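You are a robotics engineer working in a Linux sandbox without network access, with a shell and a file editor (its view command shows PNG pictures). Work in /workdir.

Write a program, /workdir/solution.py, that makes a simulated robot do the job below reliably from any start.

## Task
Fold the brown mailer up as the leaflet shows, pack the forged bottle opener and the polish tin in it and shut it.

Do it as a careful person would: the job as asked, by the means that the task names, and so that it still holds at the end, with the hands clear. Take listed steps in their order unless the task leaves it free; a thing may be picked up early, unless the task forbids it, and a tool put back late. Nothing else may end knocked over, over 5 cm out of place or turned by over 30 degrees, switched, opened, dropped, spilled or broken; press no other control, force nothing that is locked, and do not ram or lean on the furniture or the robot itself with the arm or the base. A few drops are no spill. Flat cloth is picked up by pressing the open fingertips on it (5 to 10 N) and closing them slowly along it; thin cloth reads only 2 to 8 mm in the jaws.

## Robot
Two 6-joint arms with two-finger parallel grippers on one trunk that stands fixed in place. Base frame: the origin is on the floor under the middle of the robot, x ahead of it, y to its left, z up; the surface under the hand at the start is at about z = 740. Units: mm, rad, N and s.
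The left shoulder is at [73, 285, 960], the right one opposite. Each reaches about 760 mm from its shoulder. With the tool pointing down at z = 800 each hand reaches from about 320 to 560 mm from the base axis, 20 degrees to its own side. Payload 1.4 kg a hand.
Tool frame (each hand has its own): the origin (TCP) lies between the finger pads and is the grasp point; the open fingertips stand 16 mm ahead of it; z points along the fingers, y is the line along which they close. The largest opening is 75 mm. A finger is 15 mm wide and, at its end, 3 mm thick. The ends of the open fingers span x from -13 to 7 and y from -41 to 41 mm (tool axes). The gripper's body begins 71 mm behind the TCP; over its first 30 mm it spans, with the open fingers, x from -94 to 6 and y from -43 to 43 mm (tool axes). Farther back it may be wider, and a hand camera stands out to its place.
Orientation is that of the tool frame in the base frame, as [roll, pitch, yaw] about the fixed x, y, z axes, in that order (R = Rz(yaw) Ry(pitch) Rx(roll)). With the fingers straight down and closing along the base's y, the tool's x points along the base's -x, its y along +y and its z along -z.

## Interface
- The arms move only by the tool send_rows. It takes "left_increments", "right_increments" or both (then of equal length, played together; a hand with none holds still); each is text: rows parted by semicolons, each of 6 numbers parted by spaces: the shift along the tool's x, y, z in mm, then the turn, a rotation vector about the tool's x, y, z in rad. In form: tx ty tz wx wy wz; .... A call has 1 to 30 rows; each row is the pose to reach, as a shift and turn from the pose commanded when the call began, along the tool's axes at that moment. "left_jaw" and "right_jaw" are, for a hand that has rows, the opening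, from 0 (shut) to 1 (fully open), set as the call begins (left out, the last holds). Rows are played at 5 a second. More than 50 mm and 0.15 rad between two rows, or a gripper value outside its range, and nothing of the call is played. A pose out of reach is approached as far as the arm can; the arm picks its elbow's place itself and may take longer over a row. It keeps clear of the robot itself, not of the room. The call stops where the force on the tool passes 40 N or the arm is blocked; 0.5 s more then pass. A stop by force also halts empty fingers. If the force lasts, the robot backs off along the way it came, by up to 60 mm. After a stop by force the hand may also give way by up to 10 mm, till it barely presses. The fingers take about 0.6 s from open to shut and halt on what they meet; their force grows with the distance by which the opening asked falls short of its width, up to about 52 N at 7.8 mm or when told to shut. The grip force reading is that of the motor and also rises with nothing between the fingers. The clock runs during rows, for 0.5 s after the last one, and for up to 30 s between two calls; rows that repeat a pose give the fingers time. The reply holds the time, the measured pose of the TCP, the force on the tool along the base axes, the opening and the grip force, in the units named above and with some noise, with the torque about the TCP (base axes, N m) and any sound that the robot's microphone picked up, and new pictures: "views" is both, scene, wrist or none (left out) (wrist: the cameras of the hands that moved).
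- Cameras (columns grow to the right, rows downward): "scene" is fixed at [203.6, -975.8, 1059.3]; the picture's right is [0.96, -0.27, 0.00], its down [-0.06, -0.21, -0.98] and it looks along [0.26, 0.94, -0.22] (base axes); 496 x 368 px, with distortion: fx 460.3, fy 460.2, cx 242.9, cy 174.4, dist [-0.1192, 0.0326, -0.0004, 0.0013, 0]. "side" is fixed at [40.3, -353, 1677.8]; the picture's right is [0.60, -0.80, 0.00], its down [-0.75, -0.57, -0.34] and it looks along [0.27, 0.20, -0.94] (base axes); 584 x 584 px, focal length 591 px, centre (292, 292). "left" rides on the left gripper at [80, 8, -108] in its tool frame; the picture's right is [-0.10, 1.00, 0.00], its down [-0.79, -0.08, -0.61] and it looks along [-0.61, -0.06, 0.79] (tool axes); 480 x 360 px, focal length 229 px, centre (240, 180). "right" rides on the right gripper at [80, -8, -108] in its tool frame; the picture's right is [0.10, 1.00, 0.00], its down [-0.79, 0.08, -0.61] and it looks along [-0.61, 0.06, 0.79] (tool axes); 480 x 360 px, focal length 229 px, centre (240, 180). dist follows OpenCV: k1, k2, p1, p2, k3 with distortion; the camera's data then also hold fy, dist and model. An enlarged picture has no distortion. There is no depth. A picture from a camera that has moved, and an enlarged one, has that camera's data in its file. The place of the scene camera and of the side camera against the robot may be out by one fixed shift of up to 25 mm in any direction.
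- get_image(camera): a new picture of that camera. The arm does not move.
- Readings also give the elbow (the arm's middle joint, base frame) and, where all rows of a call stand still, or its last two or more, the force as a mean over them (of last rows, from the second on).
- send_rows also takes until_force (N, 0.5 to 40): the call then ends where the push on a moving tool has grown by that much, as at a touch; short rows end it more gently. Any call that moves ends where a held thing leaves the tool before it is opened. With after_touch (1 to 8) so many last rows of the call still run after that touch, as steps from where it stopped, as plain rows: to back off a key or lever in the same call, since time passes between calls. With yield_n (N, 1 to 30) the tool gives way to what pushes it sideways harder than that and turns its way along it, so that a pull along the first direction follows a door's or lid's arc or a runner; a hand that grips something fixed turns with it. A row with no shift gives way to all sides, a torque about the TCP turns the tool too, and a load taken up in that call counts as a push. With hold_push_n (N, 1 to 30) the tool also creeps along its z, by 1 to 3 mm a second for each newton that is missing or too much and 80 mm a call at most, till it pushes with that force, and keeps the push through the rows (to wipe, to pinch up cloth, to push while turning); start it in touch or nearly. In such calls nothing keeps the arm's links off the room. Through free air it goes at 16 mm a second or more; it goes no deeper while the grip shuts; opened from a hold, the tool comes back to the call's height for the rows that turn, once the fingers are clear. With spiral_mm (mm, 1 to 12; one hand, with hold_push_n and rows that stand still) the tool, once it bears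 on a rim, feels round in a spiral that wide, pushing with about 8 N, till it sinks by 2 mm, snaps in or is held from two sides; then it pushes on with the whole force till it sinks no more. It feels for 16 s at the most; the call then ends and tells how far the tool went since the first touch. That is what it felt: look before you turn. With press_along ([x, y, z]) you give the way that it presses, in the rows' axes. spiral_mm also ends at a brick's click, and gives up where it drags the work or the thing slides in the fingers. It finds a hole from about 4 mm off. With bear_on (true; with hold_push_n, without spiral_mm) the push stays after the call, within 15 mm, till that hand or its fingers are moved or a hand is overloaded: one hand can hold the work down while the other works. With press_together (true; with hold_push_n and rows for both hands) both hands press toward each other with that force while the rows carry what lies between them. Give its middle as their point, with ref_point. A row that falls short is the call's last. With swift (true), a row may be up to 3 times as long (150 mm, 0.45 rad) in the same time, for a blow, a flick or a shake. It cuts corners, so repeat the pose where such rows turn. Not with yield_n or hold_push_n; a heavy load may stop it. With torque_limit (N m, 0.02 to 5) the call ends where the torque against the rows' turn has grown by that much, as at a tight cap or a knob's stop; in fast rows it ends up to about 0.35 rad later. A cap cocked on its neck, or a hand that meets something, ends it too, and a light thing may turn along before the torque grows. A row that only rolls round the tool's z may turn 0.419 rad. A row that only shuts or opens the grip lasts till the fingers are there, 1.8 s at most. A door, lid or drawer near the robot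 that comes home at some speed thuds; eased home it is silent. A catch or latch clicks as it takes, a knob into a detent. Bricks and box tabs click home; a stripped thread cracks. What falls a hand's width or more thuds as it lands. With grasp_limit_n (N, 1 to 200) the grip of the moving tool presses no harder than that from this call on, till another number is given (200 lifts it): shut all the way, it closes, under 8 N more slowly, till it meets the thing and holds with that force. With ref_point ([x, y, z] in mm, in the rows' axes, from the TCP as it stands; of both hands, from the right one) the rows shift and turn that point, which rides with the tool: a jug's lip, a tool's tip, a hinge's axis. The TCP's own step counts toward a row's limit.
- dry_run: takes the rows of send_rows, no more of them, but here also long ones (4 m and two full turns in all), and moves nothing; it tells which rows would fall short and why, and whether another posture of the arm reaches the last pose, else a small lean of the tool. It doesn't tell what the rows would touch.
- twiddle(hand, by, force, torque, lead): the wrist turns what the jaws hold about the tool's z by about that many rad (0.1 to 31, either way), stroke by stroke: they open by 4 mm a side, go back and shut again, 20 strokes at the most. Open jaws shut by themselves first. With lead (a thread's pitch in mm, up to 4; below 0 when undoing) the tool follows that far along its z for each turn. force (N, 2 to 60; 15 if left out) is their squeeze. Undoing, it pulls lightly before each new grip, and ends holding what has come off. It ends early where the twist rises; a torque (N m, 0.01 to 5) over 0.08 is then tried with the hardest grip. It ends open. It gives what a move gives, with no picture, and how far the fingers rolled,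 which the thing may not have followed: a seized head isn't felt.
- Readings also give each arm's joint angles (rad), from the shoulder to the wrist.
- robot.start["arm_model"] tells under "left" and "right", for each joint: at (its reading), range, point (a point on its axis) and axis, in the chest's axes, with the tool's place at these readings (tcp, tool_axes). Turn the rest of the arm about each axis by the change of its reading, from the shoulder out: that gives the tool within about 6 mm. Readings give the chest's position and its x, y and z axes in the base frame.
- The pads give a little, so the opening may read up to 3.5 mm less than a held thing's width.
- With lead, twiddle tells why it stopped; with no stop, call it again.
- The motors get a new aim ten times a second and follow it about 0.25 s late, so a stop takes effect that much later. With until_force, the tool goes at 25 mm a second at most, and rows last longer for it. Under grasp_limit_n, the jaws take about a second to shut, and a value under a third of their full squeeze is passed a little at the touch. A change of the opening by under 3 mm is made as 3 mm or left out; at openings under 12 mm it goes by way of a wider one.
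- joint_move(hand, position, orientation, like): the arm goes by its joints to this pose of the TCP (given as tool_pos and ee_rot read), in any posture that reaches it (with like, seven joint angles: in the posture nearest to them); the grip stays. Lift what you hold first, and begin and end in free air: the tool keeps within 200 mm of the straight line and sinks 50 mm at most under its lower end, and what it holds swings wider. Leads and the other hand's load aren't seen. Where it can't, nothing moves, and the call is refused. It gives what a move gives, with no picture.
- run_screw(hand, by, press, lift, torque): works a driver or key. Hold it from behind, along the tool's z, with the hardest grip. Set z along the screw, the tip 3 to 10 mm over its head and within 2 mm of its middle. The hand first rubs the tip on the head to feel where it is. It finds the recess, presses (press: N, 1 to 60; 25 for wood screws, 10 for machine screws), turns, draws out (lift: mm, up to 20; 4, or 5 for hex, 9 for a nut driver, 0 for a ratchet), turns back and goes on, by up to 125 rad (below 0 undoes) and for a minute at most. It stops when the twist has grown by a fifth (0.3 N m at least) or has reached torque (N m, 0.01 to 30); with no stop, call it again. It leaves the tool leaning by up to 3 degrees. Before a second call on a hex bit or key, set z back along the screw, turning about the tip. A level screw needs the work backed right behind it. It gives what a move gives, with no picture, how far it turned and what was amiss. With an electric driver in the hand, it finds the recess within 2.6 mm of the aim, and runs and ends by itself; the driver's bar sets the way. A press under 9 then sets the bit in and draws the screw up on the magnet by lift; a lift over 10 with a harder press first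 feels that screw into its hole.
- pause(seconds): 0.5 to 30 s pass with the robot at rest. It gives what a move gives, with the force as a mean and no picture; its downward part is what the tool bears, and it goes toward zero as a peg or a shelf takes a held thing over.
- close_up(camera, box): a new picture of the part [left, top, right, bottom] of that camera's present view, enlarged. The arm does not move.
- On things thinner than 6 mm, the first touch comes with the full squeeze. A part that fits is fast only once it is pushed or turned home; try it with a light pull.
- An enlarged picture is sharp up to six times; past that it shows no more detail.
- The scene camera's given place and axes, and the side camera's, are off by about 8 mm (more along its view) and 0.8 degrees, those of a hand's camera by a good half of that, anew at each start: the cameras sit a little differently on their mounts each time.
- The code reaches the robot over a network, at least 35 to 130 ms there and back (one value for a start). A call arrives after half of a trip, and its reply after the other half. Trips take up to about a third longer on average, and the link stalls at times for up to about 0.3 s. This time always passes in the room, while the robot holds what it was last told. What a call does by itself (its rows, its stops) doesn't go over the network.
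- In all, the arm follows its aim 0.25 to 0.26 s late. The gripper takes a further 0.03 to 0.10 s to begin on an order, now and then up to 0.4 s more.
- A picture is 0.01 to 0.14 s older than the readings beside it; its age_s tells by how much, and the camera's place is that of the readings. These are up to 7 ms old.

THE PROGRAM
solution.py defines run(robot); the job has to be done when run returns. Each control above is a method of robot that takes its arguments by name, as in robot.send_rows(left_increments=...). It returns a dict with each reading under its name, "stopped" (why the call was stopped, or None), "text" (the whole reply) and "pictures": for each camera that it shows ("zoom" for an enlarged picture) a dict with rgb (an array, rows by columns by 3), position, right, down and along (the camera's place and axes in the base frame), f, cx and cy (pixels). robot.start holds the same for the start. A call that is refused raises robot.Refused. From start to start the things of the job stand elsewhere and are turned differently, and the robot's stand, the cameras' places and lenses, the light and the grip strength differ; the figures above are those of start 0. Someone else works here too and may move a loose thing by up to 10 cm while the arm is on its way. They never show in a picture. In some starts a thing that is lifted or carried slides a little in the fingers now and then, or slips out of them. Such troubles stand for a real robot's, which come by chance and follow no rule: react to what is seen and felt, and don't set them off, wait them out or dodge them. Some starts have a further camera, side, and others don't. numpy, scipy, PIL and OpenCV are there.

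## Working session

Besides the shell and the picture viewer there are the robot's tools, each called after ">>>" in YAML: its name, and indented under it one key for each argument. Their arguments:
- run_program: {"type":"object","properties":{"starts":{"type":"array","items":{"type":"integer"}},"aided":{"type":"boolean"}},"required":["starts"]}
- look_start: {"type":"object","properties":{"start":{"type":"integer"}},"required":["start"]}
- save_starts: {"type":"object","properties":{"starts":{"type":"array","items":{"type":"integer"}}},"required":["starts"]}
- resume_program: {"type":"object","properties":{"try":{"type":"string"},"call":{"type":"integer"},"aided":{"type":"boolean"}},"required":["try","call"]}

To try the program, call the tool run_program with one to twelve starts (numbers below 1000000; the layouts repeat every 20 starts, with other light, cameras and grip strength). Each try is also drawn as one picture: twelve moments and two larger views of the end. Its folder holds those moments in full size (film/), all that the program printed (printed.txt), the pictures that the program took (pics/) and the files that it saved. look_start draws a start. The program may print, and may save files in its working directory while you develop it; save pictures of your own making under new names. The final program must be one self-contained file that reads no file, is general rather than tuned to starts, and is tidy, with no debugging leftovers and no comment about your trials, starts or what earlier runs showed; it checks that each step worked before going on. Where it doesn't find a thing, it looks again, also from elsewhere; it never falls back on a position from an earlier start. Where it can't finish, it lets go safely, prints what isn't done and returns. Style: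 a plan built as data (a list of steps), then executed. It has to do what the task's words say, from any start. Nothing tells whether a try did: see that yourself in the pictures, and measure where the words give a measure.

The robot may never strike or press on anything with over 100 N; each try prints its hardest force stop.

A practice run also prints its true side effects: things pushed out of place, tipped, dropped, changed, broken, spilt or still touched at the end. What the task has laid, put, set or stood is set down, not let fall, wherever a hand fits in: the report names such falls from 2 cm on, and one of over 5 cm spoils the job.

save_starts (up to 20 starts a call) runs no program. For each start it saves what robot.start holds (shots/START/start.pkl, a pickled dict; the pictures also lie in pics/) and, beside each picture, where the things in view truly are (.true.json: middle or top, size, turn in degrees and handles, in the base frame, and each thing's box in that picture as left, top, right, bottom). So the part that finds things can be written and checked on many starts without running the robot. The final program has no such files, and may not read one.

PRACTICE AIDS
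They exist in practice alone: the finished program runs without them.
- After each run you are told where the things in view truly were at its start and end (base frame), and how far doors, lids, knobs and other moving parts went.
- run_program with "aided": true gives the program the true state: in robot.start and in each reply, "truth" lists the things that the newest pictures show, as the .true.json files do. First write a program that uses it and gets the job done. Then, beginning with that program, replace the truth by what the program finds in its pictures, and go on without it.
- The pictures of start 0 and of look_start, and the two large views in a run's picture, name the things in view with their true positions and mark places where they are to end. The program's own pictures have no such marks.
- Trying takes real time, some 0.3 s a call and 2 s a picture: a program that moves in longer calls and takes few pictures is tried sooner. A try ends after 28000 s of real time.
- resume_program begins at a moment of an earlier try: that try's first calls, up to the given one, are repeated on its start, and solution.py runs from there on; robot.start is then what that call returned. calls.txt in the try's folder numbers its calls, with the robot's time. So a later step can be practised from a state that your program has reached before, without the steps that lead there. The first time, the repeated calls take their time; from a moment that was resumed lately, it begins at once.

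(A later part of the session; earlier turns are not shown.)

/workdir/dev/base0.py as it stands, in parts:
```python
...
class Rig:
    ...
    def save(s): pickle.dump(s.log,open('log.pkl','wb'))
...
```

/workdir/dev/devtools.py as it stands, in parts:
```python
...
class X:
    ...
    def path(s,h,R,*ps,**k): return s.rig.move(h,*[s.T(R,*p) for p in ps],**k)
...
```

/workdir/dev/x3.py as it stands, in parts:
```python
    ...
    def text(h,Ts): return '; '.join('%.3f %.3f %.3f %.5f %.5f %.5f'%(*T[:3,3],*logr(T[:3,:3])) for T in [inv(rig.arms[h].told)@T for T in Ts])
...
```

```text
truly, parts that move: brown mailer right inner wall turns from 90 (shut) to 0 (open) degrees: 0 at the start, -0.2 to 108 on the way, 86.6 at the end; brown mailer right wall top turns from 90 (shut) to 0 (open) degrees: 0 at the start, -0.2 to 99.3 on the way, 92.7 at the end; brown mailer right back ear turns from 90 (shut) to 0 (open) degrees: 0 at the start, 0 to 155.9 on the way, 89.5 at the end; brown mailer right outer wall turns from 90 (shut) to 0 (open) degrees: -0 at the start, -0.2 to 90.5 on the way, 89.5 at the end; brown mailer left inner wall turns from 90 (shut) to 0 (open) degrees: 0 at the start, -0.5 to 106 on the way, 86.9 at the end; brown mailer left front ear turns from 90 (shut) to 0 (open) degrees: -0 at the start, -10.3 to 149.5 on the way, 89.5 at the end; brown mailer right lid wing turns from 90 (shut) to 0 (open) degrees: 0 at the start, 0 to 152.9 on the way, 90.7 at the end; brown mailer left wall top turns from 90 (shut) to 0 (open) degrees: 0 at the start, -0.3 to 98.3 on the way, 92.3 at the end
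The mailer is folded, packed and shut.

start 63: the program ran to its end; ended at 1011 s after 438 calls; force stops 0; side effects: none; picture: runs/099_start63/film.png
truly, at the start (base frame, mm): brown mailer middle [386.0, -96.0, 741.0], turned -91.0 degrees; forged bottle opener middle [577.0, -291.0, 750.0], turned 169.0 degrees; brown mailer inside top [390.0, -97.0, 743.0], turned -91.0 degrees; polish tin middle [527.0, 222.0, 750.0], turned 143.0 degrees; brown mailer left front ear middle [307.0, 25.0, 741.0], turned to -0.0 degrees (shut 90.0, open 0.0); brown mailer left wall top middle [389.0, 58.0, 741.0], turned to 0.0 degrees (shut 90.0, open 0.0); brown mailer left inner wall middle [389.0, 88.0, 741.0], turned to 0.0 degrees (shut 90.0, open 0.0); brown mailer left outer wall middle [388.0, 28.0, 741.0], turned to -0.0 degrees (shut 90.0, open 0.0); brown mailer front wall middle [303.0, -95.0, 741.0], turned to 0.0 degrees (shut 90.0, open 0.0); brown mailer left back ear middle [470.0, 22.0, 741.0], turned to 0.0 degrees (shut 90.0, open 0.0); brown mailer right inner wall middle [382.0, -281.0, 741.0], turned to 0.0 degrees (shut 90.0, open 0.0); brown mailer back wall middle [469.0, -98.0, 741.0], turned to -0.0 degrees (shut 90.0, open 0.0); brown mailer right wall top middle [383.0, -251.0, 741.0], turned to 0.0 degrees (shut 90.0, open 0.0); brown mailer right front ear middle [302.0, -215.0, 741.0], turned to -0.0 degrees (shut 90.0, open 0.0); brown mailer left lid wing middle [554.0, 7.0, 741.0], turned to 0.0 degrees (shut 90.0, open 0.0); brown mailer right outer wall middle [384.0, -221.0, 741.0], turned to -0.0 degrees (shut 90.0, open 0.0)
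truly, at the end (base frame, mm): brown mailer middle [385.0, -11.0, 741.0], turned -92.0 degrees; forged bottle opener middle [399.0, -13.0, 753.0], turned -91.0 degrees; brown mailer inside top [389.0, -11.0, 743.0], turned -92.0 degrees; polish tin middle [358.0, -10.0, 753.0], turned 141.0 degrees; brown mailer right wall top middle [382.0, -106.0, 795.0], turned to 89.0 degrees (shut 90.0, open 0.0); brown mailer left wall top middle [388.0, 84.0, 795.0], turned to 89.9 degrees (shut 90.0, open 0.0); brown mailer left front ear middle [356.0, 85.0, 767.0], turned to 89.5 degrees (shut 90.0, open 0.0); brown mailer right front ear middle [350.0, -105.0, 767.0], turned to 89.5 degrees (shut 90.0, open 0.0); brown mailer right outer wall middle [382.0, -109.0, 768.0], turned to 89.5 degrees (shut 90.0, open 0.0); brown mailer left outer wall middle [388.0, 88.0, 768.0], turned to 89.5 degrees (shut 90.0, open 0.0); brown mailer right lid wing middle [382.0, -97.0, 773.0], turned to 91.0 degrees (shut 90.0, open 0.0); brown mailer right inner wall middle [382.0, -102.0, 769.0], turned to 90.2 degrees (shut 90.0, open 0.0); brown mailer left lid wing middle [388.0, 76.0, 773.0], turned to 90.2 degrees (shut 90.0, open 0.0); brown mailer left inner wall middle [388.0, 81.0, 768.0], turned to 89.3 degrees (shut 90.0, open 0.0); brown mailer right back ear middle [413.0, -107.0, 766.0], turned to 89.5 degrees (shut 90.0, open 0.0); brown mailer left back ear middle [419.0, 83.0, 766.0], turned to 89.5 degrees (shut 90.0, open 0.0)
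truly, parts that move: brown mailer left front ear turns from 90 (shut) to 0 (open) degrees: -0 at the start, -11 to 149.9 on the way, 89.5 at the end; brown mailer left wall top turns from 90 (shut) to 0 (open) degrees: 0 at the start, -0.2 to 98.7 on the way, 89.9 at the end; brown mailer left inner wall turns from 90 (shut) to 0 (open) degrees: 0 at the start, -0.5 to 110.8 on the way, 89.3 at the end; brown mailer left outer wall turns from 90 (shut) to 0 (open) degrees: -0 at the start, -0.2 to 90.5 on the way, 89.5 at the end; brown mailer front wall turns from 90 (shut) to 0 (open) degrees: 0 at the start, 0 to 141.6 on the way, 89 at the end; brown mailer left back ear turns from 90 (shut) to 0 (open) degrees: 0 at the start, 0 to 155.4 on the way, 89.5 at the end; brown mailer right inner wall turns from 90 (shut) to 0 (open) degrees: 0 at the start, 0 to 109.3 on the way, 90.2 at the end; brown mailer back wall turns from 90 (shut) to 0 (open) degrees: -0 at the start, -0.2 to 91.5 on the way, 91.4 at the end
The mailer is folded, packed and shut.

start 64: the program ran to its end; ended at 1036 s after 455 calls; force stops 0; side effects: none; picture: runs/099_start64/film.png
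truly, at the start (base frame, mm): brown mailer middle [350.0, -43.0, 741.0], turned -95.0 degrees; forged bottle opener middle [582.0, -356.0, 750.0], turned -98.0 degrees; brown mailer inside top [354.0, -43.0, 743.0], turned -95.0 degrees; polish tin middle [524.0, 154.0, 750.0], turned -44.0 degrees; brown mailer right inner wall middle [335.0, -227.0, 741.0], turned to 0.0 degrees (shut 90.0, open 0.0); brown mailer right wall top middle [337.0, -197.0, 741.0], turned to 0.0 degrees (shut 90.0, open 0.0); brown mailer left inner wall middle [365.0, 141.0, 741.0], turned to 0.0 degrees (shut 90.0, open 0.0); brown mailer right front ear middle [259.0, -156.0, 741.0], turned to -0.0 degrees (shut 90.0, open 0.0); brown mailer right outer wall middle [340.0, -168.0, 741.0], turned to -0.0 degrees (shut 90.0, open 0.0); brown mailer left wall top middle [362.0, 111.0, 741.0], turned to 0.0 degrees (shut 90.0, open 0.0); brown mailer right back ear middle [422.0, -169.0, 741.0], turned to 0.0 degrees (shut 90.0, open 0.0); brass wedge middle [360.0, 880.0, 750.0], turned -85.0 degrees
truly, at the end (base frame, mm): brown mailer middle [379.0, -17.0, 741.0], turned -92.0 degrees; forged bottle opener middle [395.0, -19.0, 753.0], turned -91.0 degrees; brown mailer inside top [383.0, -18.0, 743.0], turned -92.0 degrees; polish tin middle [360.0, -17.0, 753.0], turned -84.0 degrees; brown mailer left wall top middle [383.0, 78.0, 794.0], turned to 91.6 degrees (shut 90.0, open 0.0); brown mailer right wall top middle [376.0, -113.0, 794.0], turned to 91.3 degrees (shut 90.0, open 0.0); brown mailer left front ear middle [351.0, 79.0, 767.0], turned to 89.5 degrees (shut 90.0, open 0.0); brown mailer right front ear middle [343.0, -111.0, 767.0], turned to 89.5 degrees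 (shut 90.0, open 0.0); brown mailer left outer wall middle [383.0, 81.0, 768.0], turned to 89.5 degrees (shut 90.0, open 0.0); brown mailer right outer wall middle [375.0, -116.0, 768.0], turned to 89.5 degrees (shut 90.0, open 0.0); brown mailer left lid wing middle [382.0, 69.0, 773.0], turned to 90.6 degrees (shut 90.0, open 0.0); brown mailer right lid wing middle [376.0, -104.0, 773.0], turned to 90.5 degrees (shut 90.0, open 0.0); brown mailer left inner wall middle [383.0, 74.0, 768.0], turned to 87.6 degrees (shut 90.0, open 0.0); brown mailer right inner wall middle [376.0, -109.0, 768.0], turned to 87.9 degrees (shut 90.0, open 0.0); brown mailer right back ear middle [407.0, -114.0, 766.0], turned to 89.5 degrees (shut 90.0, open 0.0); brown mailer left back ear middle [414.0, 76.0, 766.0], turned to 89.5 degrees (shut 90.0, open 0.0)
truly, parts that move: brown mailer right inner wall turns from 90 (shut) to 0 (open) degrees: 0 at the start, -0.1 to 110.7 on the way, 87.9 at the end; brown mailer right wall top turns from 90 (shut) to 0 (open) degrees: 0 at the start, -0.3 to 99.3 on the way, 91.3 at the end; brown mailer left inner wall turns from 90 (shut) to 0 (open) degrees: 0 at the start, -0.4 to 111.3 on the way, 87.6 at the end; brown mailer right front ear turns from 90 (shut) to 0 (open) degrees: -0 at the start, -11.4 to 149.6 on the way, 89.5 at the end; brown mailer right outer wall turns from 90 (shut) to 0 (open) degrees: -0 at the start, -0.2 to 90.5 on the way, 89.5 at the end; brown mailer left wall top turns from 90 (shut) to 0 (open) degrees: 0 at the start, -0.2 to 98.2 on the way, 91.6 at the end; brown mailer right back ear turns from 90 (shut) to 0 (open) degrees: 0 at the start, 0 to 155.2 on the way, 89.5 at the end; brown mailer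 left front ear turns from 90 (shut) to 0 (open) degrees: -0 at the start, -11.4 to 149.9 on the way, 89.5 at the end
Could not pack the tin at this attempt: the tin is not in the hand
The mailer is folded, packed and shut.

start 65: the program ran to its end; ended at 985 s after 426 calls; force stops 0; side effects: none; picture: runs/099_start65/film.png
truly, at the start (base frame, mm): brown mailer middle [343.0, 93.0, 741.0], turned -121.0 degrees; forged bottle opener middle [511.0, -217.0, 750.0], turned -103.0 degrees; brown mailer inside top [346.0, 91.0, 743.0], turned -121.0 degrees; polish tin middle [476.0, 359.0, 750.0], turned 33.0 degrees; brown mailer left front ear middle [333.0, 238.0, 741.0], turned to -0.0 degrees (shut 90.0, open 0.0); brown mailer left inner wall middle [437.0, 251.0, 741.0], turned to 0.0 degrees (shut 90.0, open 0.0); brown mailer left wall top middle [422.0, 226.0, 741.0], turned to 0.0 degrees (shut 90.0, open 0.0); masking tape middle [740.0, -425.0, 752.0], turned -90.0 degrees; brown mailer left outer wall middle [406.0, 201.0, 741.0], turned to -0.0 degrees (shut 90.0, open 0.0); brown mailer right lid wing middle [431.0, -83.0, 741.0], turned to 0.0 degrees (shut 90.0, open 0.0); brown mailer front wall middle [271.0, 135.0, 741.0], turned to 0.0 degrees (shut 90.0, open 0.0)
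truly, at the end (base frame, mm): brown mailer middle [382.0, -13.0, 741.0], turned -91.0 degrees; forged bottle opener middle [397.0, -18.0, 753.0], turned -90.0 degrees; brown mailer inside top [386.0, -13.0, 743.0], turned -91.0 degrees; polish tin middle [356.0, -13.0, 753.0], turned 30.0 degrees; brown mailer left wall top middle [384.0, 82.0, 794.0], turned to 92.3 degrees (shut 90.0, open 0.0); brown mailer right wall top middle [379.0, -108.0, 794.0], turned to 91.0 degrees (shut 90.0, open 0.0); brown mailer left front ear middle [352.0, 83.0, 767.0], turned to 89.5 degrees (shut 90.0, open 0.0); brown mailer right front ear middle [347.0, -107.0, 767.0], turned to 89.5 degrees (shut 90.0, open 0.0); brown mailer left outer wall middle [384.0, 86.0, 768.0], turned to 89.5 degrees (shut 90.0, open 0.0); brown mailer right outer wall middle [379.0, -111.0, 768.0], turned to 89.5 degrees (shut 90.0, open 0.0); brown mailer left lid wing middle [384.0, 73.0, 773.0], turned to 92.4 degrees (shut 90.0, open 0.0); brown mailer right lid wing middle [379.0, -100.0, 773.0], turned to 90.7 degrees (shut 90.0, open 0.0); brown mailer left inner wall middle [384.0, 78.0, 768.0], turned to 87.0 degrees (shut 90.0, open 0.0); brown mailer right inner wall middle [379.0, -104.0, 768.0], turned to 88.3 degrees (shut 90.0, open 0.0); brown mailer right back ear middle [410.0, -109.0, 766.0], turned to 89.5 degrees (shut 90.0, open 0.0); brown mailer left back ear middle [415.0, 81.0, 766.0], turned to 89.5 degrees (shut 90.0, open 0.0)
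truly, parts that move: brown mailer left front ear turns from 90 (shut) to 0 (open) degrees: -0 at the start, -11.6 to 149.9 on the way, 89.5 at the end; brown mailer left inner wall turns from 90 (shut) to 0 (open) degrees: 0 at the start, -0.2 to 106.4 on the way, 87 at the end; brown mailer left wall top turns from 90 (shut) to 0 (open) degrees: 0 at the start, -0.3 to 98.5 on the way, 92.3 at the end; brown mailer left outer wall turns from 90 (shut) to 0 (open) degrees: -0 at the start, -0.2 to 90.5 on the way, 89.5 at the end; brown mailer right lid wing turns from 90 (shut) to 0 (open) degrees: 0 at the start, 0 to 152.9 on the way, 90.7 at the end; brown mailer front wall turns from 90 (shut) to 0 (open) degrees: 0 at the start, 0 to 141.9 on the way, 89 at the end; brown mailer right inner wall turns from 90 (shut) to 0 (open) degrees: 0 at the start, -0.7 to 106.5 on the way, 88.3 at the end; brown mailer left back ear turns from 90 (shut) to 0 (open) degrees: 0 at the start, 0 to 155.9 on the way, 89.5 at the end
The mailer is folded, packed and shut.

start 66: the program ran to its end; ended at 1123 s after 510 calls; force stops 0; side effects: none; picture: runs/099_start66/film.png
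truly, at the start (base frame, mm): brown mailer middle [508.0, 122.0, 741.0], turned 79.0 degrees; forged bottle opener middle [523.0, -261.0, 750.0], turned -133.0 degrees; brown mailer inside top [505.0, 123.0, 743.0], turned 79.0 degrees; polish tin middle [617.0, 430.0, 750.0], turned -136.0 degrees; brown mailer left lid wing middle [325.0, 50.0, 741.0], turned to 0.0 degrees (shut 90.0, open 0.0); brown mailer left back ear middle [405.0, 20.0, 741.0], turned to 0.0 degrees (shut 90.0, open 0.0); brown mailer left inner wall middle [473.0, -59.0, 741.0], turned to 0.0 degrees (shut 90.0, open 0.0); brown mailer left wall top middle [479.0, -30.0, 741.0], turned to 0.0 degrees (shut 90.0, open 0.0); brown mailer left outer wall middle [484.0, -1.0, 741.0], turned to -0.0 degrees (shut 90.0, open 0.0); brown mailer lid middle [347.0, 154.0, 741.0], turned to -0.0 degrees (shut 90.0, open 0.0); brown mailer back wall middle [427.0, 138.0, 741.0], turned to -0.0 degrees (shut 90.0, open 0.0); brown mailer left front ear middle [566.0, -11.0, 741.0], turned to -0.0 degrees (shut 90.0, open 0.0); brown mailer tuck flap middle [271.0, 169.0, 741.0], turned to -0.0 degrees (shut 90.0, open 0.0); brown mailer right lid wing middle [366.0, 258.0, 741.0], turned to 0.0 degrees (shut 90.0, open 0.0); brown mailer front wall middle [590.0, 106.0, 741.0], turned to 0.0 degrees (shut 90.0, open 0.0); brown mailer right back ear middle [451.0, 255.0, 741.0], turned to 0.0 degrees (shut 90.0, open 0.0)
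truly, at the end (base frame, mm): brown mailer middle [382.0, -14.0, 741.0], turned -93.0 degrees; forged bottle opener middle [399.0, -15.0, 753.0], turned -92.0 degrees; brown mailer inside top [386.0, -14.0, 743.0], turned -93.0 degrees; polish tin middle [358.0, -13.0, 753.0], turned -159.0 degrees; brown mailer right wall top middle [377.0, -109.0, 794.0], turned to 92.3 degrees (shut 90.0, open 0.0); brown mailer left wall top middle [387.0, 81.0, 795.0], turned to 86.2 degrees (shut 90.0, open 0.0); brown mailer left front ear middle [355.0, 83.0, 767.0], turned to 89.5 degrees (shut 90.0, open 0.0); brown mailer right front ear middle [345.0, -107.0, 767.0], turned to 89.5 degrees (shut 90.0, open 0.0); brown mailer right outer wall middle [377.0, -112.0, 768.0], turned to 89.5 degrees (shut 90.0, open 0.0); brown mailer left outer wall middle [387.0, 85.0, 768.0], turned to 89.5 degrees (shut 90.0, open 0.0); brown mailer right lid wing middle [377.0, -101.0, 773.0], turned to 90.1 degrees (shut 90.0, open 0.0); brown mailer right inner wall middle [377.0, -105.0, 768.0], turned to 86.9 degrees (shut 90.0, open 0.0); brown mailer left lid wing middle [386.0, 73.0, 773.0], turned to 90.5 degrees (shut 90.0, open 0.0); brown mailer left inner wall middle [387.0, 78.0, 769.0], turned to 93.0 degrees (shut 90.0, open 0.0); brown mailer right back ear middle [408.0, -110.0, 766.0], turned to 89.5 degrees (shut 90.0, open 0.0); brown mailer left back ear middle [418.0, 80.0, 766.0], turned to 89.5 degrees (shut 90.0, open 0.0)
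truly, parts that move: brown mailer left lid wing turns from 90 (shut) to 0 (open) degrees: 0 at the start, -0.1 to 152.7 on the way, 90.5 at the end; brown mailer left back ear turns from 90 (shut) to 0 (open) degrees: 0 at the start, 0 to 155.2 on the way, 89.5 at the end; brown mailer left inner wall turns from 90 (shut) to 0 (open) degrees: 0 at the start, -0.7 to 109.8 on the way, 93 at the end; brown mailer left wall top turns from 90 (shut) to 0 (open) degrees: 0 at the start, 0 to 98.1 on the way, 86.2 at the end; brown mailer left outer wall turns from 90 (shut) to 0 (open) degrees: -0 at the start, -0.2 to 90.5 on the way, 89.5 at the end; brown mailer lid turns from 90 (shut) to 0 (open) degrees: -0 at the start, -3 to 91.1 on the way, 91.1 at the end; brown mailer back wall turns from 90 (shut) to 0 (open) degrees: -0 at the start, -0.5 to 91.5 on the way, 91.4 at the end; brown mailer left front ear turns from 90 (shut) to 0 (open) degrees: -0 at the start, -10.5 to 150.1 on the way, 89.5 at the end
The mailer is folded, packed and shut.

start 67: the program ran to its end; ended at 1066 s after 459 calls; force stops 0; side effects: none; picture: runs/099_start67/film.png
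truly, at the start (base frame, mm): brown mailer middle [357.0, -27.0, 741.0], turned -95.0 degrees; forged bottle opener middle [454.0, -224.0, 750.0], turned -110.0 degrees; brown mailer inside top [361.0, -28.0, 743.0], turned -95.0 degrees; polish tin middle [462.0, 273.0, 750.0], turned 103.0 degrees; brown mailer right outer wall middle [345.0, -152.0, 741.0], turned to -0.0 degrees (shut 90.0, open 0.0); brown mailer right wall top middle [343.0, -181.0, 741.0], turned to 0.0 degrees (shut 90.0, open 0.0); brown mailer right inner wall middle [340.0, -210.0, 741.0], turned to 0.0 degrees (shut 90.0, open 0.0); brown mailer right back ear middle [427.0, -154.0, 741.0], turned to 0.0 degrees (shut 90.0, open 0.0); brown mailer right front ear middle [265.0, -139.0, 741.0], turned to -0.0 degrees (shut 90.0, open 0.0); brown mailer back wall middle [440.0, -35.0, 741.0], turned to -0.0 degrees (shut 90.0, open 0.0); brown mailer right lid wing middle [512.0, -148.0, 741.0], turned to 0.0 degrees (shut 90.0, open 0.0); brown mailer front wall middle [275.0, -19.0, 741.0], turned to 0.0 degrees (shut 90.0, open 0.0); brown mailer lid middle [521.0, -43.0, 741.0], turned to -0.0 degrees (shut 90.0, open 0.0); brown mailer left outer wall middle [369.0, 97.0, 741.0], turned to -0.0 degrees (shut 90.0, open 0.0); brown mailer left back ear middle [450.0, 84.0, 741.0], turned to 0.0 degrees (shut 90.0, open 0.0); brown mailer tuck flap middle [598.0, -50.0, 741.0], turned to -0.0 degrees (shut 90.0, open 0.0)
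truly, at the end (base frame, mm): brown mailer middle [384.0, -9.0, 741.0], turned -91.0 degrees; forged bottle opener middle [402.0, -11.0, 753.0], turned -90.0 degrees; brown mailer inside top [388.0, -9.0, 743.0], turned -91.0 degrees; polish tin middle [357.0, -7.0, 753.0], turned 83.0 degrees; brown mailer right wall top middle [382.0, -104.0, 794.0], turned to 92.5 degrees (shut 90.0, open 0.0); brown mailer left wall top middle [387.0, 86.0, 795.0], turned to 89.8 degrees (shut 90.0, open 0.0); brown mailer left front ear middle [354.0, 87.0, 767.0], turned to 89.5 degrees (shut 90.0, open 0.0); brown mailer right front ear middle [350.0, -103.0, 767.0], turned to 89.5 degrees (shut 90.0, open 0.0); brown mailer right outer wall middle [382.0, -108.0, 768.0], turned to 89.5 degrees (shut 90.0, open 0.0); brown mailer left outer wall middle [387.0, 90.0, 768.0], turned to 89.5 degrees (shut 90.0, open 0.0); brown mailer left lid wing middle [386.0, 78.0, 773.0], turned to 89.7 degrees (shut 90.0, open 0.0); brown mailer right lid wing middle [382.0, -95.0, 773.0], turned to 92.9 degrees (shut 90.0, open 0.0); brown mailer right inner wall middle [382.0, -100.0, 768.0], turned to 86.8 degrees (shut 90.0, open 0.0); brown mailer left inner wall middle [387.0, 82.0, 769.0], turned to 89.4 degrees (shut 90.0, open 0.0); brown mailer right back ear middle [413.0, -105.0, 766.0], turned to 89.5 degrees (shut 90.0, open 0.0); brown mailer left back ear middle [418.0, 85.0, 766.0], turned to 89.5 degrees (shut 90.0, open 0.0)
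truly, parts that move: brown mailer right outer wall turns from 90 (shut) to 0 (open) degrees: -0 at the start, -0.2 to 90.5 on the way, 89.5 at the end; brown mailer right wall top turns from 90 (shut) to 0 (open) degrees: 0 at the start, -0.5 to 98.9 on the way, 92.5 at the end; brown mailer right inner wall turns from 90 (shut) to 0 (open) degrees: 0 at the start, 0 to 110.7 on the way, 86.8 at the end; brown mailer right back ear turns from 90 (shut) to 0 (open) degrees: 0 at the start, 0 to 154.6 on the way, 89.5 at the end; brown mailer right front ear turns from 90 (shut) to 0 (open) degrees: -0 at the start, -10.5 to 149.5 on the way, 89.5 at the end; brown mailer back wall turns from 90 (shut) to 0 (open) degrees: -0 at the start, -0 to 91.5 on the way, 91.4 at the end; brown mailer right lid wing turns from 90 (shut) to 0 (open) degrees: 0 at the start, 0 to 156.5 on the way, 92.9 at the end; brown mailer front wall turns from 90 (shut) to 0 (open) degrees: 0 at the start, 0 to 141.4 on the way, 89.1 at the end
The mailer is folded, packed and shut.

start 68: the program ran to its end; ended at 1118 s after 485 calls; force stops 0; side effects: none; picture: runs/099_start68/film.png
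truly, at the start (base frame, mm): brown mailer middle [374.0, 99.0, 741.0], turned -58.0 degrees; forged bottle opener middle [540.0, -219.0, 750.0], turned 145.0 degrees; brown mailer inside top [378.0, 101.0, 743.0], turned -58.0 degrees; polish tin middle [710.0, 211.0, 750.0], turned 165.0 degrees; brown mailer left back ear middle [379.0, 243.0, 741.0], turned to 0.0 degrees (shut 90.0, open 0.0); brown mailer left outer wall middle [307.0, 204.0, 741.0], turned to -0.0 degrees (shut 90.0, open 0.0); brown mailer left wall top middle [291.0, 229.0, 741.0], turned to 0.0 degrees (shut 90.0, open 0.0); brown mailer left inner wall middle [276.0, 254.0, 741.0], turned to 0.0 degrees (shut 90.0, open 0.0); brown mailer left lid wing middle [457.0, 277.0, 741.0], turned to 0.0 degrees (shut 90.0, open 0.0); brown mailer back wall middle [445.0, 143.0, 741.0], turned to -0.0 degrees (shut 90.0, open 0.0); brown mailer left front ear middle [241.0, 156.0, 741.0], turned to -0.0 degrees (shut 90.0, open 0.0); brown mailer lid middle [513.0, 187.0, 741.0], turned to -0.0 degrees (shut 90.0, open 0.0); brown mailer front wall middle [304.0, 54.0, 741.0], turned to 0.0 degrees (shut 90.0, open 0.0); brown mailer tuck flap middle [579.0, 229.0, 741.0], turned to -0.0 degrees (shut 90.0, open 0.0); brown mailer right back ear middle [507.0, 41.0, 741.0], turned to 0.0 degrees (shut 90.0, open 0.0); brown mailer right lid wing middle [571.0, 98.0, 741.0], turned to 0.0 degrees (shut 90.0, open 0.0)
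truly, at the end (base frame, mm): brown mailer middle [389.0, -3.0, 741.0], turned -89.0 degrees; forged bottle opener middle [405.0, -4.0, 753.0], turned -87.0 degrees; brown mailer inside top [393.0, -3.0, 743.0], turned -89.0 degrees; polish tin middle [364.0, -4.0, 753.0], turned -173.0 degrees; brown mailer right wall top middle [391.0, -99.0, 795.0], turned to 85.1 degrees (shut 90.0, open 0.0); brown mailer left wall top middle [387.0, 92.0, 794.0], turned to 92.1 degrees (shut 90.0, open 0.0); brown mailer right front ear middle [359.0, -99.0, 767.0], turned to 89.5 degrees (shut 90.0, open 0.0); brown mailer left front ear middle [355.0, 91.0, 767.0], turned to 89.5 degrees (shut 90.0, open 0.0); brown mailer right outer wall middle [391.0, -102.0, 768.0], turned to 89.5 degrees (shut 90.0, open 0.0); brown mailer left outer wall middle [387.0, 95.0, 768.0], turned to 89.5 degrees (shut 90.0, open 0.0); brown mailer right lid wing middle [390.0, -91.0, 773.0], turned to 88.8 degrees (shut 90.0, open 0.0); brown mailer right inner wall middle [391.0, -95.0, 769.0], turned to 94.0 degrees (shut 90.0, open 0.0); brown mailer left lid wing middle [387.0, 83.0, 773.0], turned to 92.0 degrees (shut 90.0, open 0.0); brown mailer left inner wall middle [387.0, 88.0, 768.0], turned to 87.1 degrees (shut 90.0, open 0.0); brown mailer left back ear middle [418.0, 92.0, 766.0], turned to 89.5 degrees (shut 90.0, open 0.0); brown mailer right back ear middle [422.0, -98.0, 766.0], turned to 89.5 degrees (shut 90.0, open 0.0)
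truly, parts that move: brown mailer left back ear turns from 90 (shut) to 0 (open) degrees: 0 at the start, 0 to 156.6 on the way, 89.5 at the end; brown mailer left outer wall turns from 90 (shut) to 0 (open) degrees: -0 at the start, -0.2 to 90.5 on the way, 89.5 at the end; brown mailer left wall top turns from 90 (shut) to 0 (open) degrees: 0 at the start, -0.3 to 98.2 on the way, 92.1 at the end; brown mailer left inner wall turns from 90 (shut) to 0 (open) degrees: 0 at the start, 0 to 110.9 on the way, 87.1 at the end; brown mailer left lid wing turns from 90 (shut) to 0 (open) degrees: 0 at the start, 0 to 154.9 on the way, 92 at the end; brown mailer back wall turns from 90 (shut) to 0 (open) degrees: -0 at the start, -0 to 91.5 on the way, 91.4 at the end; brown mailer left front ear turns from 90 (shut) to 0 (open) degrees: -0 at the start, -9.9 to 149.6 on the way, 89.5 at the end; brown mailer lid turns from 90 (shut) to 0 (open) degrees: -0 at the start, -2.6 to 91 on the way, 91 at the end
Could not raise the front wall at this attempt: the left hand does not reach [300.  32. 768.]
The mailer is folded, packed and shut.

start 69: the program ran to its end; ended at 1030 s after 440 calls; force stops 0; side effects: none; picture: runs/099_start69/film.png
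truly, at the start (base frame, mm): brown mailer middle [349.0, 1.0, 741.0], turned -55.0 degrees; forged bottle opener middle [564.0, -407.0, 750.0], turned -67.0 degrees; brown mailer inside top [353.0, 3.0, 743.0], turned -55.0 degrees; polish tin middle [275.0, 334.0, 750.0], turned 74.0 degrees; brown mailer left outer wall middle [278.0, 103.0, 741.0], turned to -0.0 degrees (shut 90.0, open 0.0); brown mailer left back ear middle [348.0, 145.0, 741.0], turned to 0.0 degrees (shut 90.0, open 0.0); brown mailer left wall top middle [261.0, 128.0, 741.0], turned to 0.0 degrees (shut 90.0, open 0.0); brown mailer left inner wall middle [244.0, 152.0, 741.0], turned to 0.0 degrees (shut 90.0, open 0.0); brown mailer back wall middle [418.0, 48.0, 741.0], turned to -0.0 degrees (shut 90.0, open 0.0); brown mailer left front ear middle [214.0, 52.0, 741.0], turned to -0.0 degrees (shut 90.0, open 0.0); brown mailer left lid wing middle [425.0, 182.0, 741.0], turned to 0.0 degrees (shut 90.0, open 0.0); brown mailer front wall middle [281.0, -47.0, 741.0], turned to 0.0 degrees (shut 90.0, open 0.0); brown mailer lid middle [484.0, 94.0, 741.0], turned to -0.0 degrees (shut 90.0, open 0.0); brown mailer right back ear middle [485.0, -51.0, 741.0], turned to 0.0 degrees (shut 90.0, open 0.0); brown mailer right outer wall middle [421.0, -102.0, 741.0], turned to -0.0 degrees (shut 90.0, open 0.0); brown mailer tuck flap middle [548.0, 139.0, 741.0], turned to -0.0 degrees (shut 90.0, open 0.0)
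truly, at the end (base frame, mm): brown mailer middle [379.0, -10.0, 741.0], turned -90.0 degrees; forged bottle opener middle [398.0, -3.0, 753.0], turned 90.0 degrees; brown mailer inside top [383.0, -10.0, 743.0], turned -90.0 degrees; polish tin middle [354.0, -8.0, 753.0], turned -7.0 degrees; brown mailer right wall top middle [379.0, -105.0, 794.0], turned to 92.3 degrees (shut 90.0, open 0.0); brown mailer left wall top middle [380.0, 85.0, 795.0], turned to 88.2 degrees (shut 90.0, open 0.0); brown mailer right front ear middle [347.0, -105.0, 767.0], turned to 89.5 degrees (shut 90.0, open 0.0); brown mailer left front ear middle [347.0, 85.0, 767.0], turned to 89.5 degrees (shut 90.0, open 0.0); brown mailer right outer wall middle [379.0, -108.0, 768.0], turned to 89.5 degrees (shut 90.0, open 0.0); brown mailer left outer wall middle [380.0, 89.0, 768.0], turned to 89.5 degrees (shut 90.0, open 0.0); brown mailer right lid wing middle [379.0, -96.0, 773.0], turned to 91.0 degrees (shut 90.0, open 0.0); brown mailer left lid wing middle [379.0, 77.0, 773.0], turned to 91.5 degrees (shut 90.0, open 0.0); brown mailer left inner wall middle [380.0, 82.0, 769.0], turned to 91.0 degrees (shut 90.0, open 0.0); brown mailer right inner wall middle [379.0, -101.0, 768.0], turned to 86.9 degrees (shut 90.0, open 0.0); brown mailer left back ear middle [411.0, 85.0, 766.0], turned to 89.5 degrees (shut 90.0, open 0.0); brown mailer right back ear middle [410.0, -105.0, 766.0], turned to 89.5 degrees (shut 90.0, open 0.0)
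truly, parts that move: brown mailer left outer wall turns from 90 (shut) to 0 (open) degrees: -0 at the start, -0.2 to 90.5 on the way, 89.5 at the end; brown mailer left back ear turns from 90 (shut) to 0 (open) degrees: 0 at the start, 0 to 154.9 on the way, 89.5 at the end; brown mailer left wall top turns from 90 (shut) to 0 (open) degrees: 0 at the start, -0.2 to 98.2 on the way, 88.2 at the end; brown mailer left inner wall turns from 90 (shut) to 0 (open) degrees: 0 at the start, -0.4 to 108 on the way, 91 at the end; brown mailer back wall turns from 90 (shut) to 0 (open) degrees: -0 at the start, -0.1 to 91.5 on the way, 91.4 at the end; brown mailer left front ear turns from 90 (shut) to 0 (open) degrees: -0 at the start, -11.1 to 149.5 on the way, 89.5 at the end; brown mailer left lid wing turns from 90 (shut) to 0 (open) degrees: 0 at the start, 0 to 154.3 on the way, 91.5 at the end; brown mailer front wall turns from 90 (shut) to 0 (open) degrees: 0 at the start, 0 to 141.6 on the way, 89.1 at the end
The mailer is folded, packed and shut.

start 70: the program ran to its end; ended at 1105 s after 473 calls; force stops 0; side effects: none; picture: runs/099_start70/film.png
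truly, at the start (base frame, mm): brown mailer middle [275.0, -103.0, 741.0], turned -58.0 degrees; forged bottle opener middle [425.0, -325.0, 750.0], turned -113.0 degrees; brown mailer inside top [278.0, -101.0, 743.0], turned -58.0 degrees; polish tin middle [292.0, 208.0, 750.0], turned -74.0 degrees; brown mailer left back ear middle [280.0, 41.0, 741.0], turned to 0.0 degrees (shut 90.0, open 0.0); brown mailer right inner wall middle [374.0, -259.0, 741.0], turned to 0.0 degrees (shut 90.0, open 0.0); brown mailer right wall top middle [358.0, -234.0, 741.0], turned to 0.0 degrees (shut 90.0, open 0.0); brown mailer left outer wall middle [208.0, 2.0, 741.0], turned to -0.0 degrees (shut 90.0, open 0.0); brown mailer right front ear middle [270.0, -248.0, 741.0], turned to -0.0 degrees (shut 90.0, open 0.0); brown mailer right outer wall middle [342.0, -209.0, 741.0], turned to -0.0 degrees (shut 90.0, open 0.0); brown mailer left wall top middle [192.0, 27.0, 741.0], turned to 0.0 degrees (shut 90.0, open 0.0); brown mailer left lid wing middle [358.0, 75.0, 741.0], turned to 0.0 degrees (shut 90.0, open 0.0); brown mailer left inner wall middle [176.0, 52.0, 741.0], turned to 0.0 degrees (shut 90.0, open 0.0); brown mailer back wall middle [345.0, -59.0, 741.0], turned to -0.0 degrees (shut 90.0, open 0.0); brown mailer lid middle [414.0, -15.0, 741.0], turned to -0.0 degrees (shut 90.0, open 0.0); brown mailer left front ear middle [142.0, -46.0, 741.0], turned to -0.0 degrees (shut 90.0, open 0.0)
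truly, at the end (base frame, mm): brown mailer middle [381.0, -7.0, 741.0], turned -92.0 degrees; brown mailer inside top [385.0, -7.0, 743.0], turned -92.0 degrees; polish tin middle [357.0, -5.0, 753.0], turned -98.0 degrees; brown mailer right wall top middle [377.0, -102.0, 795.0], turned to 85.7 degrees (shut 90.0, open 0.0); brown mailer left wall top middle [385.0, 88.0, 794.0], turned to 91.8 degrees (shut 90.0, open 0.0); brown mailer right front ear middle [344.0, -101.0, 767.0], turned to 89.5 degrees (shut 90.0, open 0.0); brown mailer right outer wall middle [376.0, -106.0, 768.0], turned to 89.5 degrees (shut 90.0, open 0.0); brown mailer left outer wall middle [385.0, 91.0, 768.0], turned to 89.5 degrees (shut 90.0, open 0.0); brown mailer left lid wing middle [384.0, 80.0, 773.0], turned to 90.6 degrees (shut 90.0, open 0.0); brown mailer right lid wing middle [377.0, -93.0, 773.0], turned to 91.7 degrees (shut 90.0, open 0.0); brown mailer right inner wall middle [377.0, -98.0, 769.0], turned to 93.5 degrees (shut 90.0, open 0.0); brown mailer left inner wall middle [384.0, 84.0, 768.0], turned to 87.5 degrees (shut 90.0, open 0.0); brown mailer right back ear middle [408.0, -103.0, 766.0], turned to 89.5 degrees (shut 90.0, open 0.0); brown mailer left back ear middle [416.0, 87.0, 766.0], turned to 89.5 degrees (shut 90.0, open 0.0); brown mailer lid middle [381.0, -7.0, 792.0], turned to 91.0 degrees (shut 90.0, open 0.0); brown mailer front wall middle [324.0, -5.0, 768.0], turned to 89.1 degrees (shut 90.0, open 0.0)
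truly, parts that move: brown mailer left back ear turns from 90 (shut) to 0 (open) degrees: 0 at the start, -0.1 to 154.1 on the way, 89.5 at the end; brown mailer right inner wall turns from 90 (shut) to 0 (open) degrees: 0 at the start, 0 to 110.4 on the way, 93.5 at the end; brown mailer right wall top turns from 90 (shut) to 0 (open) degrees: 0 at the start, -0.3 to 99 on the way, 85.7 at the end; brown mailer left outer wall turns from 90 (shut) to 0 (open) degrees: -0 at the start, -0.2 to 90.5 on the way, 89.5 at the end; brown mailer right front ear turns from 90 (shut) to 0 (open) degrees: -0 at the start, -10.6 to 149.4 on the way, 89.5 at the end; brown mailer right outer wall turns from 90 (shut) to 0 (open) degrees: -0 at the start, -0.1 to 90.5 on the way, 89.5 at the end; brown mailer left wall top turns from 90 (shut) to 0 (open) degrees: 0 at the start, 0 to 97.8 on the way, 91.8 at the end; brown mailer left lid wing turns from 90 (shut) to 0 (open) degrees: 0 at the start, -0.1 to 152.7 on the way, 90.6 at the end
The mailer is folded, packed and shut.

start 71: the program ran to its end; ended at 1155 s after 512 calls; force stops 0; side effects: none; picture: runs/099_start71/film.png
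truly, at the start (base frame, mm): brown mailer middle [401.0, 85.0, 741.0], turned 75.0 degrees; forged bottle opener middle [366.0, -226.0, 750.0], turned 132.0 degrees; brown mailer inside top [397.0, 86.0, 743.0], turned 75.0 degrees; polish tin middle [342.0, 327.0, 750.0], turned 123.0 degrees; brown mailer right back ear middle [352.0, 222.0, 741.0], turned to 0.0 degrees (shut 90.0, open 0.0); brown mailer right lid wing middle [268.0, 230.0, 741.0], turned to 0.0 degrees (shut 90.0, open 0.0); brown mailer back wall middle [320.0, 107.0, 741.0], turned to -0.0 degrees (shut 90.0, open 0.0); brown mailer right outer wall middle [433.0, 206.0, 741.0], turned to -0.0 degrees (shut 90.0, open 0.0); brown mailer right wall top middle [440.0, 235.0, 741.0], turned to 0.0 degrees (shut 90.0, open 0.0); brown mailer lid middle [242.0, 127.0, 741.0], turned to -0.0 degrees (shut 90.0, open 0.0); brown mailer right inner wall middle [448.0, 263.0, 741.0], turned to 0.0 degrees (shut 90.0, open 0.0); brown mailer left back ear middle [291.0, -10.0, 741.0], turned to 0.0 degrees (shut 90.0, open 0.0); brown mailer left lid wing middle [213.0, 25.0, 741.0], turned to 0.0 degrees (shut 90.0, open 0.0); brown mailer left wall top middle [361.0, -64.0, 741.0], turned to 0.0 degrees (shut 90.0, open 0.0); brown mailer left outer wall middle [369.0, -36.0, 741.0], turned to -0.0 degrees (shut 90.0, open 0.0); brown mailer left inner wall middle [354.0, -93.0, 741.0], turned to 0.0 degrees (shut 90.0, open 0.0)
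truly, at the end (base frame, mm): brown mailer middle [371.0, -13.0, 741.0], turned -93.0 degrees; forged bottle opener middle [386.0, -16.0, 753.0], turned -93.0 degrees; brown mailer inside top [375.0, -14.0, 743.0], turned -93.0 degrees; polish tin middle [348.0, -12.0, 753.0], turned 99.0 degrees; brown mailer right wall top middle [365.0, -108.0, 794.0], turned to 92.4 degrees (shut 90.0, open 0.0); brown mailer left wall top middle [376.0, 82.0, 794.0], turned to 92.3 degrees (shut 90.0, open 0.0); brown mailer left front ear middle [344.0, 83.0, 767.0], turned to 89.5 degrees (shut 90.0, open 0.0); brown mailer right front ear middle [333.0, -106.0, 767.0], turned to 89.5 degrees (shut 90.0, open 0.0); brown mailer right outer wall middle [365.0, -112.0, 768.0], turned to 89.5 degrees (shut 90.0, open 0.0); brown mailer right lid wing middle [365.0, -100.0, 773.0], turned to 91.3 degrees (shut 90.0, open 0.0); brown mailer left outer wall middle [377.0, 85.0, 768.0], turned to 89.5 degrees (shut 90.0, open 0.0); brown mailer right inner wall middle [365.0, -105.0, 768.0], turned to 86.8 degrees (shut 90.0, open 0.0); brown mailer left lid wing middle [376.0, 74.0, 773.0], turned to 89.6 degrees (shut 90.0, open 0.0); brown mailer left inner wall middle [376.0, 78.0, 768.0], turned to 86.9 degrees (shut 90.0, open 0.0); brown mailer left back ear middle [408.0, 80.0, 766.0], turned to 89.5 degrees (shut 90.0, open 0.0); brown mailer lid middle [371.0, -13.0, 792.0], turned to 91.0 degrees (shut 90.0, open 0.0)
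truly, parts that move: brown mailer right back ear turns from 90 (shut) to 0 (open) degrees: 0 at the start, 0 to 155.3 on the way, 89.5 at the end; brown mailer right lid wing turns from 90 (shut) to 0 (open) degrees: 0 at the start, 0 to 153.9 on the way, 91.3 at the end; brown mailer back wall turns from 90 (shut) to 0 (open) degrees: -0 at the start, -0.1 to 91.5 on the way, 91.4 at the end; brown mailer right outer wall turns from 90 (shut) to 0 (open) degrees: -0 at the start, -0.1 to 90.5 on the way, 89.5 at the end; brown mailer right wall top turns from 90 (shut) to 0 (open) degrees: 0 at the start, -0.4 to 99.3 on the way, 92.4 at the end; brown mailer lid turns from 90 (shut) to 0 (open) degrees: -0 at the start, -3.2 to 91 on the way, 91 at the end; brown mailer right inner wall turns from 90 (shut) to 0 (open) degrees: 0 at the start, -0.1 to 110.5 on the way, 86.8 at the end; brown mailer left back ear turns from 90 (shut) to 0 (open) degrees: 0 at the start, -0.1 to 153.9 on the way, 89.5 at the end
The mailer is folded, packed and shut.
```

View /workdir/runs/099_start60/film.png

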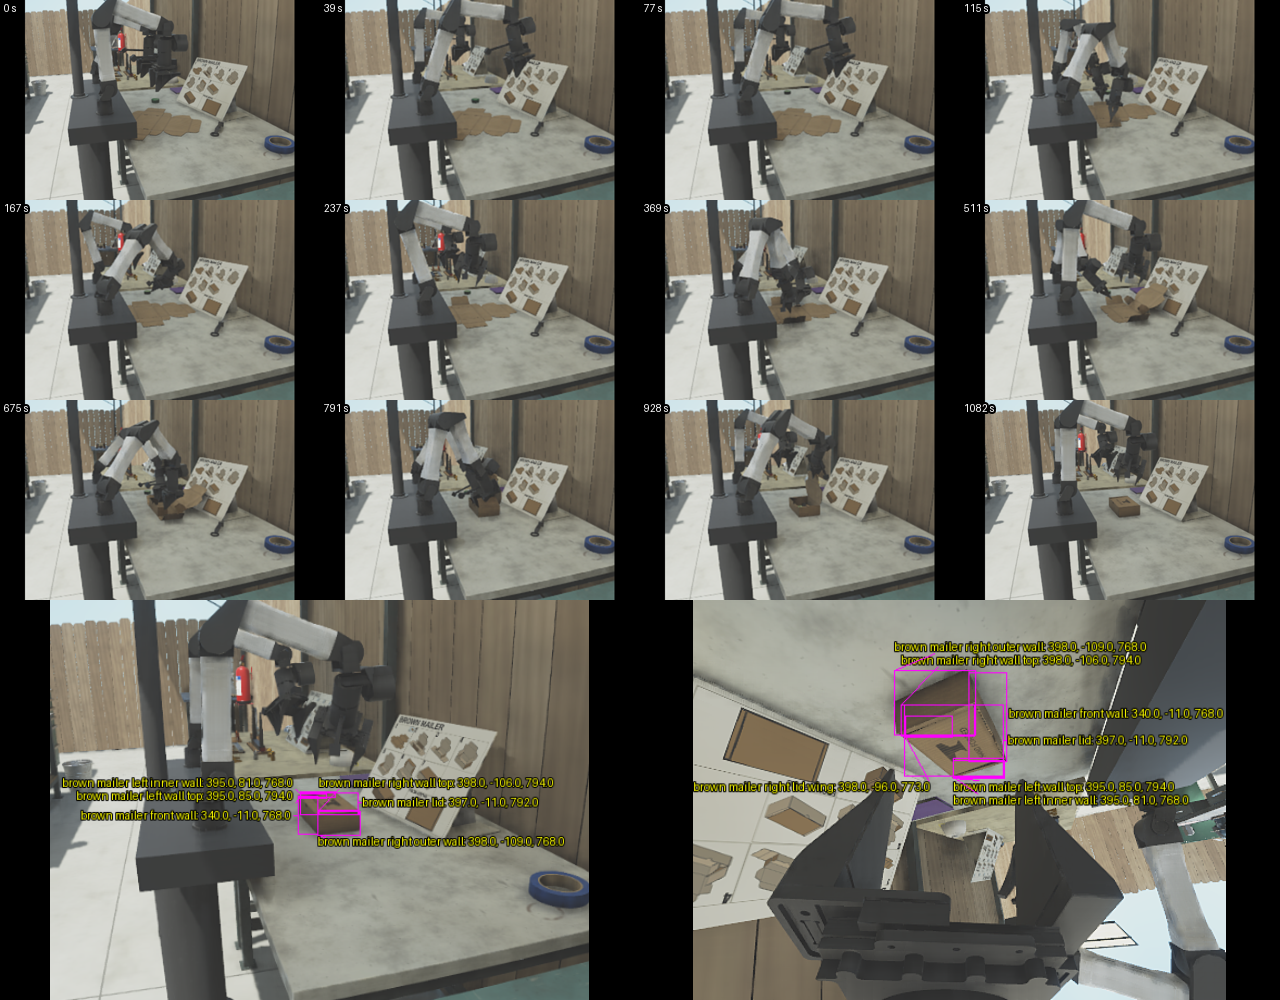

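```bash
cd /workdir && ls runs/099_start60 runs/099_start60/film; ls runs/099_start60/pics | wc -l; ls runs/099_start60/pics | tail -12; tail -5 runs/099_start60/calls.txt | cut -c1-200
```

```text
runs/099_start60:
calls.txt
film
film.png
pics
printed.txt
solution.py

runs/099_start60/film:
00_0s.png
01_39s.png
02_77s.png
03_115s.png
04_167s.png
05_237s.png
06_369s.png
07_511s.png
08_675s.png
09_791s.png
10_928s.png
11_1082s.png
216
485_left.json
485_left.png
485_right.json
485_right.png
499_left.json
499_left.png
499_right.json
499_right.png
530_left.json
530_left.png
530_right.json
530_right.png
469 1043.8 s send_rows
470 1046.4 s send_rows
471 1077.0 s pause
472 1079.6 s send_rows
473 1082.0 s send_rows
```

```bash
cd /workdir && for k in 60 70; do ls runs/099_start$k/pics | grep png | tail -24 | tr '\n' ' '; echo; done; sed -n '/^def plan/,$p' solution.py | head -90
```

```text
377_left.png 377_right.png 385_left.png 385_right.png 386_left.png 386_right.png 413_left.png 413_right.png 422_left.png 422_right.png 423_right.png 445_left.png 445_right.png 447_right.png 450_left.png 468_left.png 468_right.png 470_left.png 485_left.png 485_right.png 499_left.png 499_right.png 530_left.png 530_right.png 
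373_left.png 373_right.png 382_left.png 382_right.png 383_left.png 383_right.png 418_left.png 418_right.png 427_left.png 427_right.png 428_right.png 447_left.png 447_right.png 449_right.png 451_left.png 469_left.png 469_right.png 471_left.png 486_left.png 486_right.png 500_left.png 500_right.png 530_left.png 530_right.png 
def plan_stroke(job, path):
    """The two spots, far apart, by which the hands can drag the blank along this path."""
    stages, usable, frames = (path[0], path[len(path) // 2], path[-1]), {}, panel_frames(job.angles)
    flat = [(*spot, turn) for turn in (50, -35) for spot in DRAG_SPOTS
            if any(inside(PANELS[name][3], *spot) and frames[name][2, 2] > cosd(12) for name in PANELS)]
    for hand, arm in job.arms.items():
        def fits(spot):
            places = [apply(box, (*spot[:2], 0)) for box in path]
            return (all(p[0] > job.front + 15 and p[1] * SIDE[hand] > -60 for p in places)
                    and all(off_plate(drag_pose(hand, box, spot, path, 0)) for box in path)
                    and all(arm.joints_for(drag_pose(hand, box, spot, path, h)) is not None
                            for box in stages for h in (-20, 60)))
        usable[hand] = [spot for spot in flat if fits(spot)]

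    def apart(pair):
        return min((box[:2, :2] @ np.subtract(*pair)[:2])[1] for box in path)

    for pair in sorted(product(usable['left'], usable['right']), key=apart, reverse=True):
        hovering = ([drag_pose(h, box, spot, path, 60) for h, spot in zip(HANDS, pair)] for box in stages)
        if apart(pair) > 150 and all(arms_gap(job, poses) > 30 for poses in hovering):
            return dict(zip(HANDS, pair))
    return None


def way_home(job):
    """The shift of the blank's middle and the turn that bring the mailer to its working place."""
    start, end = (place_of(T @ shift(*MIDDLE)) for T in (job.box, job.home))
    return np.r_[end[:2] - start[:2], wrap(end[2] - start[2])]


def is_home(job):
    """Whether the mailer lies at its working place; the leeway grows as the work goes on."""
    first, walled = len(job.calibration.places) < 2, job.home is job.tray
    leeway = (10, 20, 4.5) if first else (20, 30, 7) if walled else (14, 30, 6)
    return job.angles['lid'] > 20 or job.angles['floor'] > 5 or np.all(np.abs(way_home(job)) < leeway)


def bring_home(job):
    if job.angles['front'] < 60:
        return drag_blank(job)
    wall = min(job.angles['front'], 90)
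    job.fly('left', backed(front_grip(wall), 60), 40)
    job.move('left', front_grip(wall), step=15)
    job.move('left', front_grip(wall), jaw=0, rest=6)
    job.check_pinch('left')
    job.slide('left', job.home, [front_grip(wall)] * 10, rest=2)
    job.move('left', front_grip(wall), jaw=30, rest=4)
    job.move('left', backed(front_grip(wall), 70), rest=0)


def drag_blank(job):
    """One stroke that brings the blank toward its working place."""
    start, way = place_of(job.box @ shift(*MIDDLE)), way_home(job)
    for most in (50, 30, 15):
        stroke = way * (1, 1, min(1, most / (abs(way[2]) + 1e-9)))
        n = int(max(np.linalg.norm(stroke[:2]) / 9, abs(stroke[2]) / 2)) + 2
        path = [on_table(*(start + stroke * s)) @ shift(*-MIDDLE) for s in np.linspace(0, 1, n + 1)]
        spots = plan_stroke(job, path)
        if spots:
            break
    else:
        raise Failed('the blank lies out of reach')
    rig, newtons = job.rig, 10
    extra = dict.fromkeys(HANDS, NO_PUSH)

    def poses(box, height=0):
        return {h: drag_pose(h, box, spots[h], path, height) for h in HANDS}

    def sliding(hand, i):
        before, T = poses(path[i - 1])[hand], poses(path[i])[hand]
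        return T, newtons * (0.55 * unit(T[:3, 3] - before[:3, 3]) - UP) + extra[hand]

    for hand, T in poses(path[0], 60).items():
        rig.fly({hand: T}, {hand: 0}, rest=0, grasp_limit_n=200)
    rig.move({h: [T] for h, T in poses(path[0], 8).items()}, rest=0)
    rig.bear(poses(path[0]), 5, newtons)
    for part in [*np.array_split(range(1, n + 1), 1 + n // 4), [n], [n]]:
        rig.move({h: [sliding(h, i) for i in part] for h in HANDS}, rest=1)
        rig.feel(*HANDS)
        for hand, arm in job.arms.items():
            extra[hand] = np.clip(extra[hand] + arm.lag() / 6, -4, 4) * (1, 1, 0)
    ends = {h: shift(*-arm.lag() - arm.trim) @ arm.tool(arm.aim) for h, arm in job.arms.items()}
    rig.move({h: [(T, -newtons * UP), T, poses(path[-1], 60)[h]] for h, T in ends.items()}, rest=0)
    job.box = path[-1]


def lift_side_flap(job, side):
    hold = Hold(lean(46, 20, -60), -130, 35, 22)
    job.press(side, hold)
    job.lift_edge(side, hold, (-SIDE_END, 10), 56, 13, 44)
```

```bash
cd /workdir && cat > w/endsheet.py <<'EOF'
import sys, glob, os, re
from PIL import Image, ImageDraw
run=sys.argv[1]; starts=sys.argv[2].split(',')
out=sys.argv[3]
W,H=320,240
sheet=Image.new('RGB',(W*4,H*len(starts)))
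for r,k in enumerate(starts):
    d=f'runs/{run}_start{k}'
    nums=sorted({int(os.path.basename(p).split('_')[0]) for p in glob.glob(d+'/pics/*.png')})
    both=[n for n in nums if os.path.exists(f'{d}/pics/{n:03d}_left.png') and os.path.exists(f'{d}/pics/{n:03d}_right.png')]
    picks=[f'{d}/pics/{both[-3]:03d}_left.png',f'{d}/pics/{both[-3]:03d}_right.png',f'{d}/pics/{both[-1]:03d}_left.png',f'{d}/pics/{both[-1]:03d}_right.png']
    for c,p in enumerate(picks):
        im=Image.open(p).convert('RGB').crop((80,10,400,250))
        ImageDraw.Draw(im).text((3,3),f'{k} {os.path.basename(p)}',fill=(255,255,0))
        sheet.paste(im,(c*W,r*H))
sheet.save(out)
EOF
python3 w/endsheet.py 099 60,61,62,63 w/end_a.png; python3 w/endsheet.py 099 64,65,66,67 w/end_b.png; python3 w/endsheet.py 099 68,69,70,71 w/end_c.png
```

```text
(no output)
```

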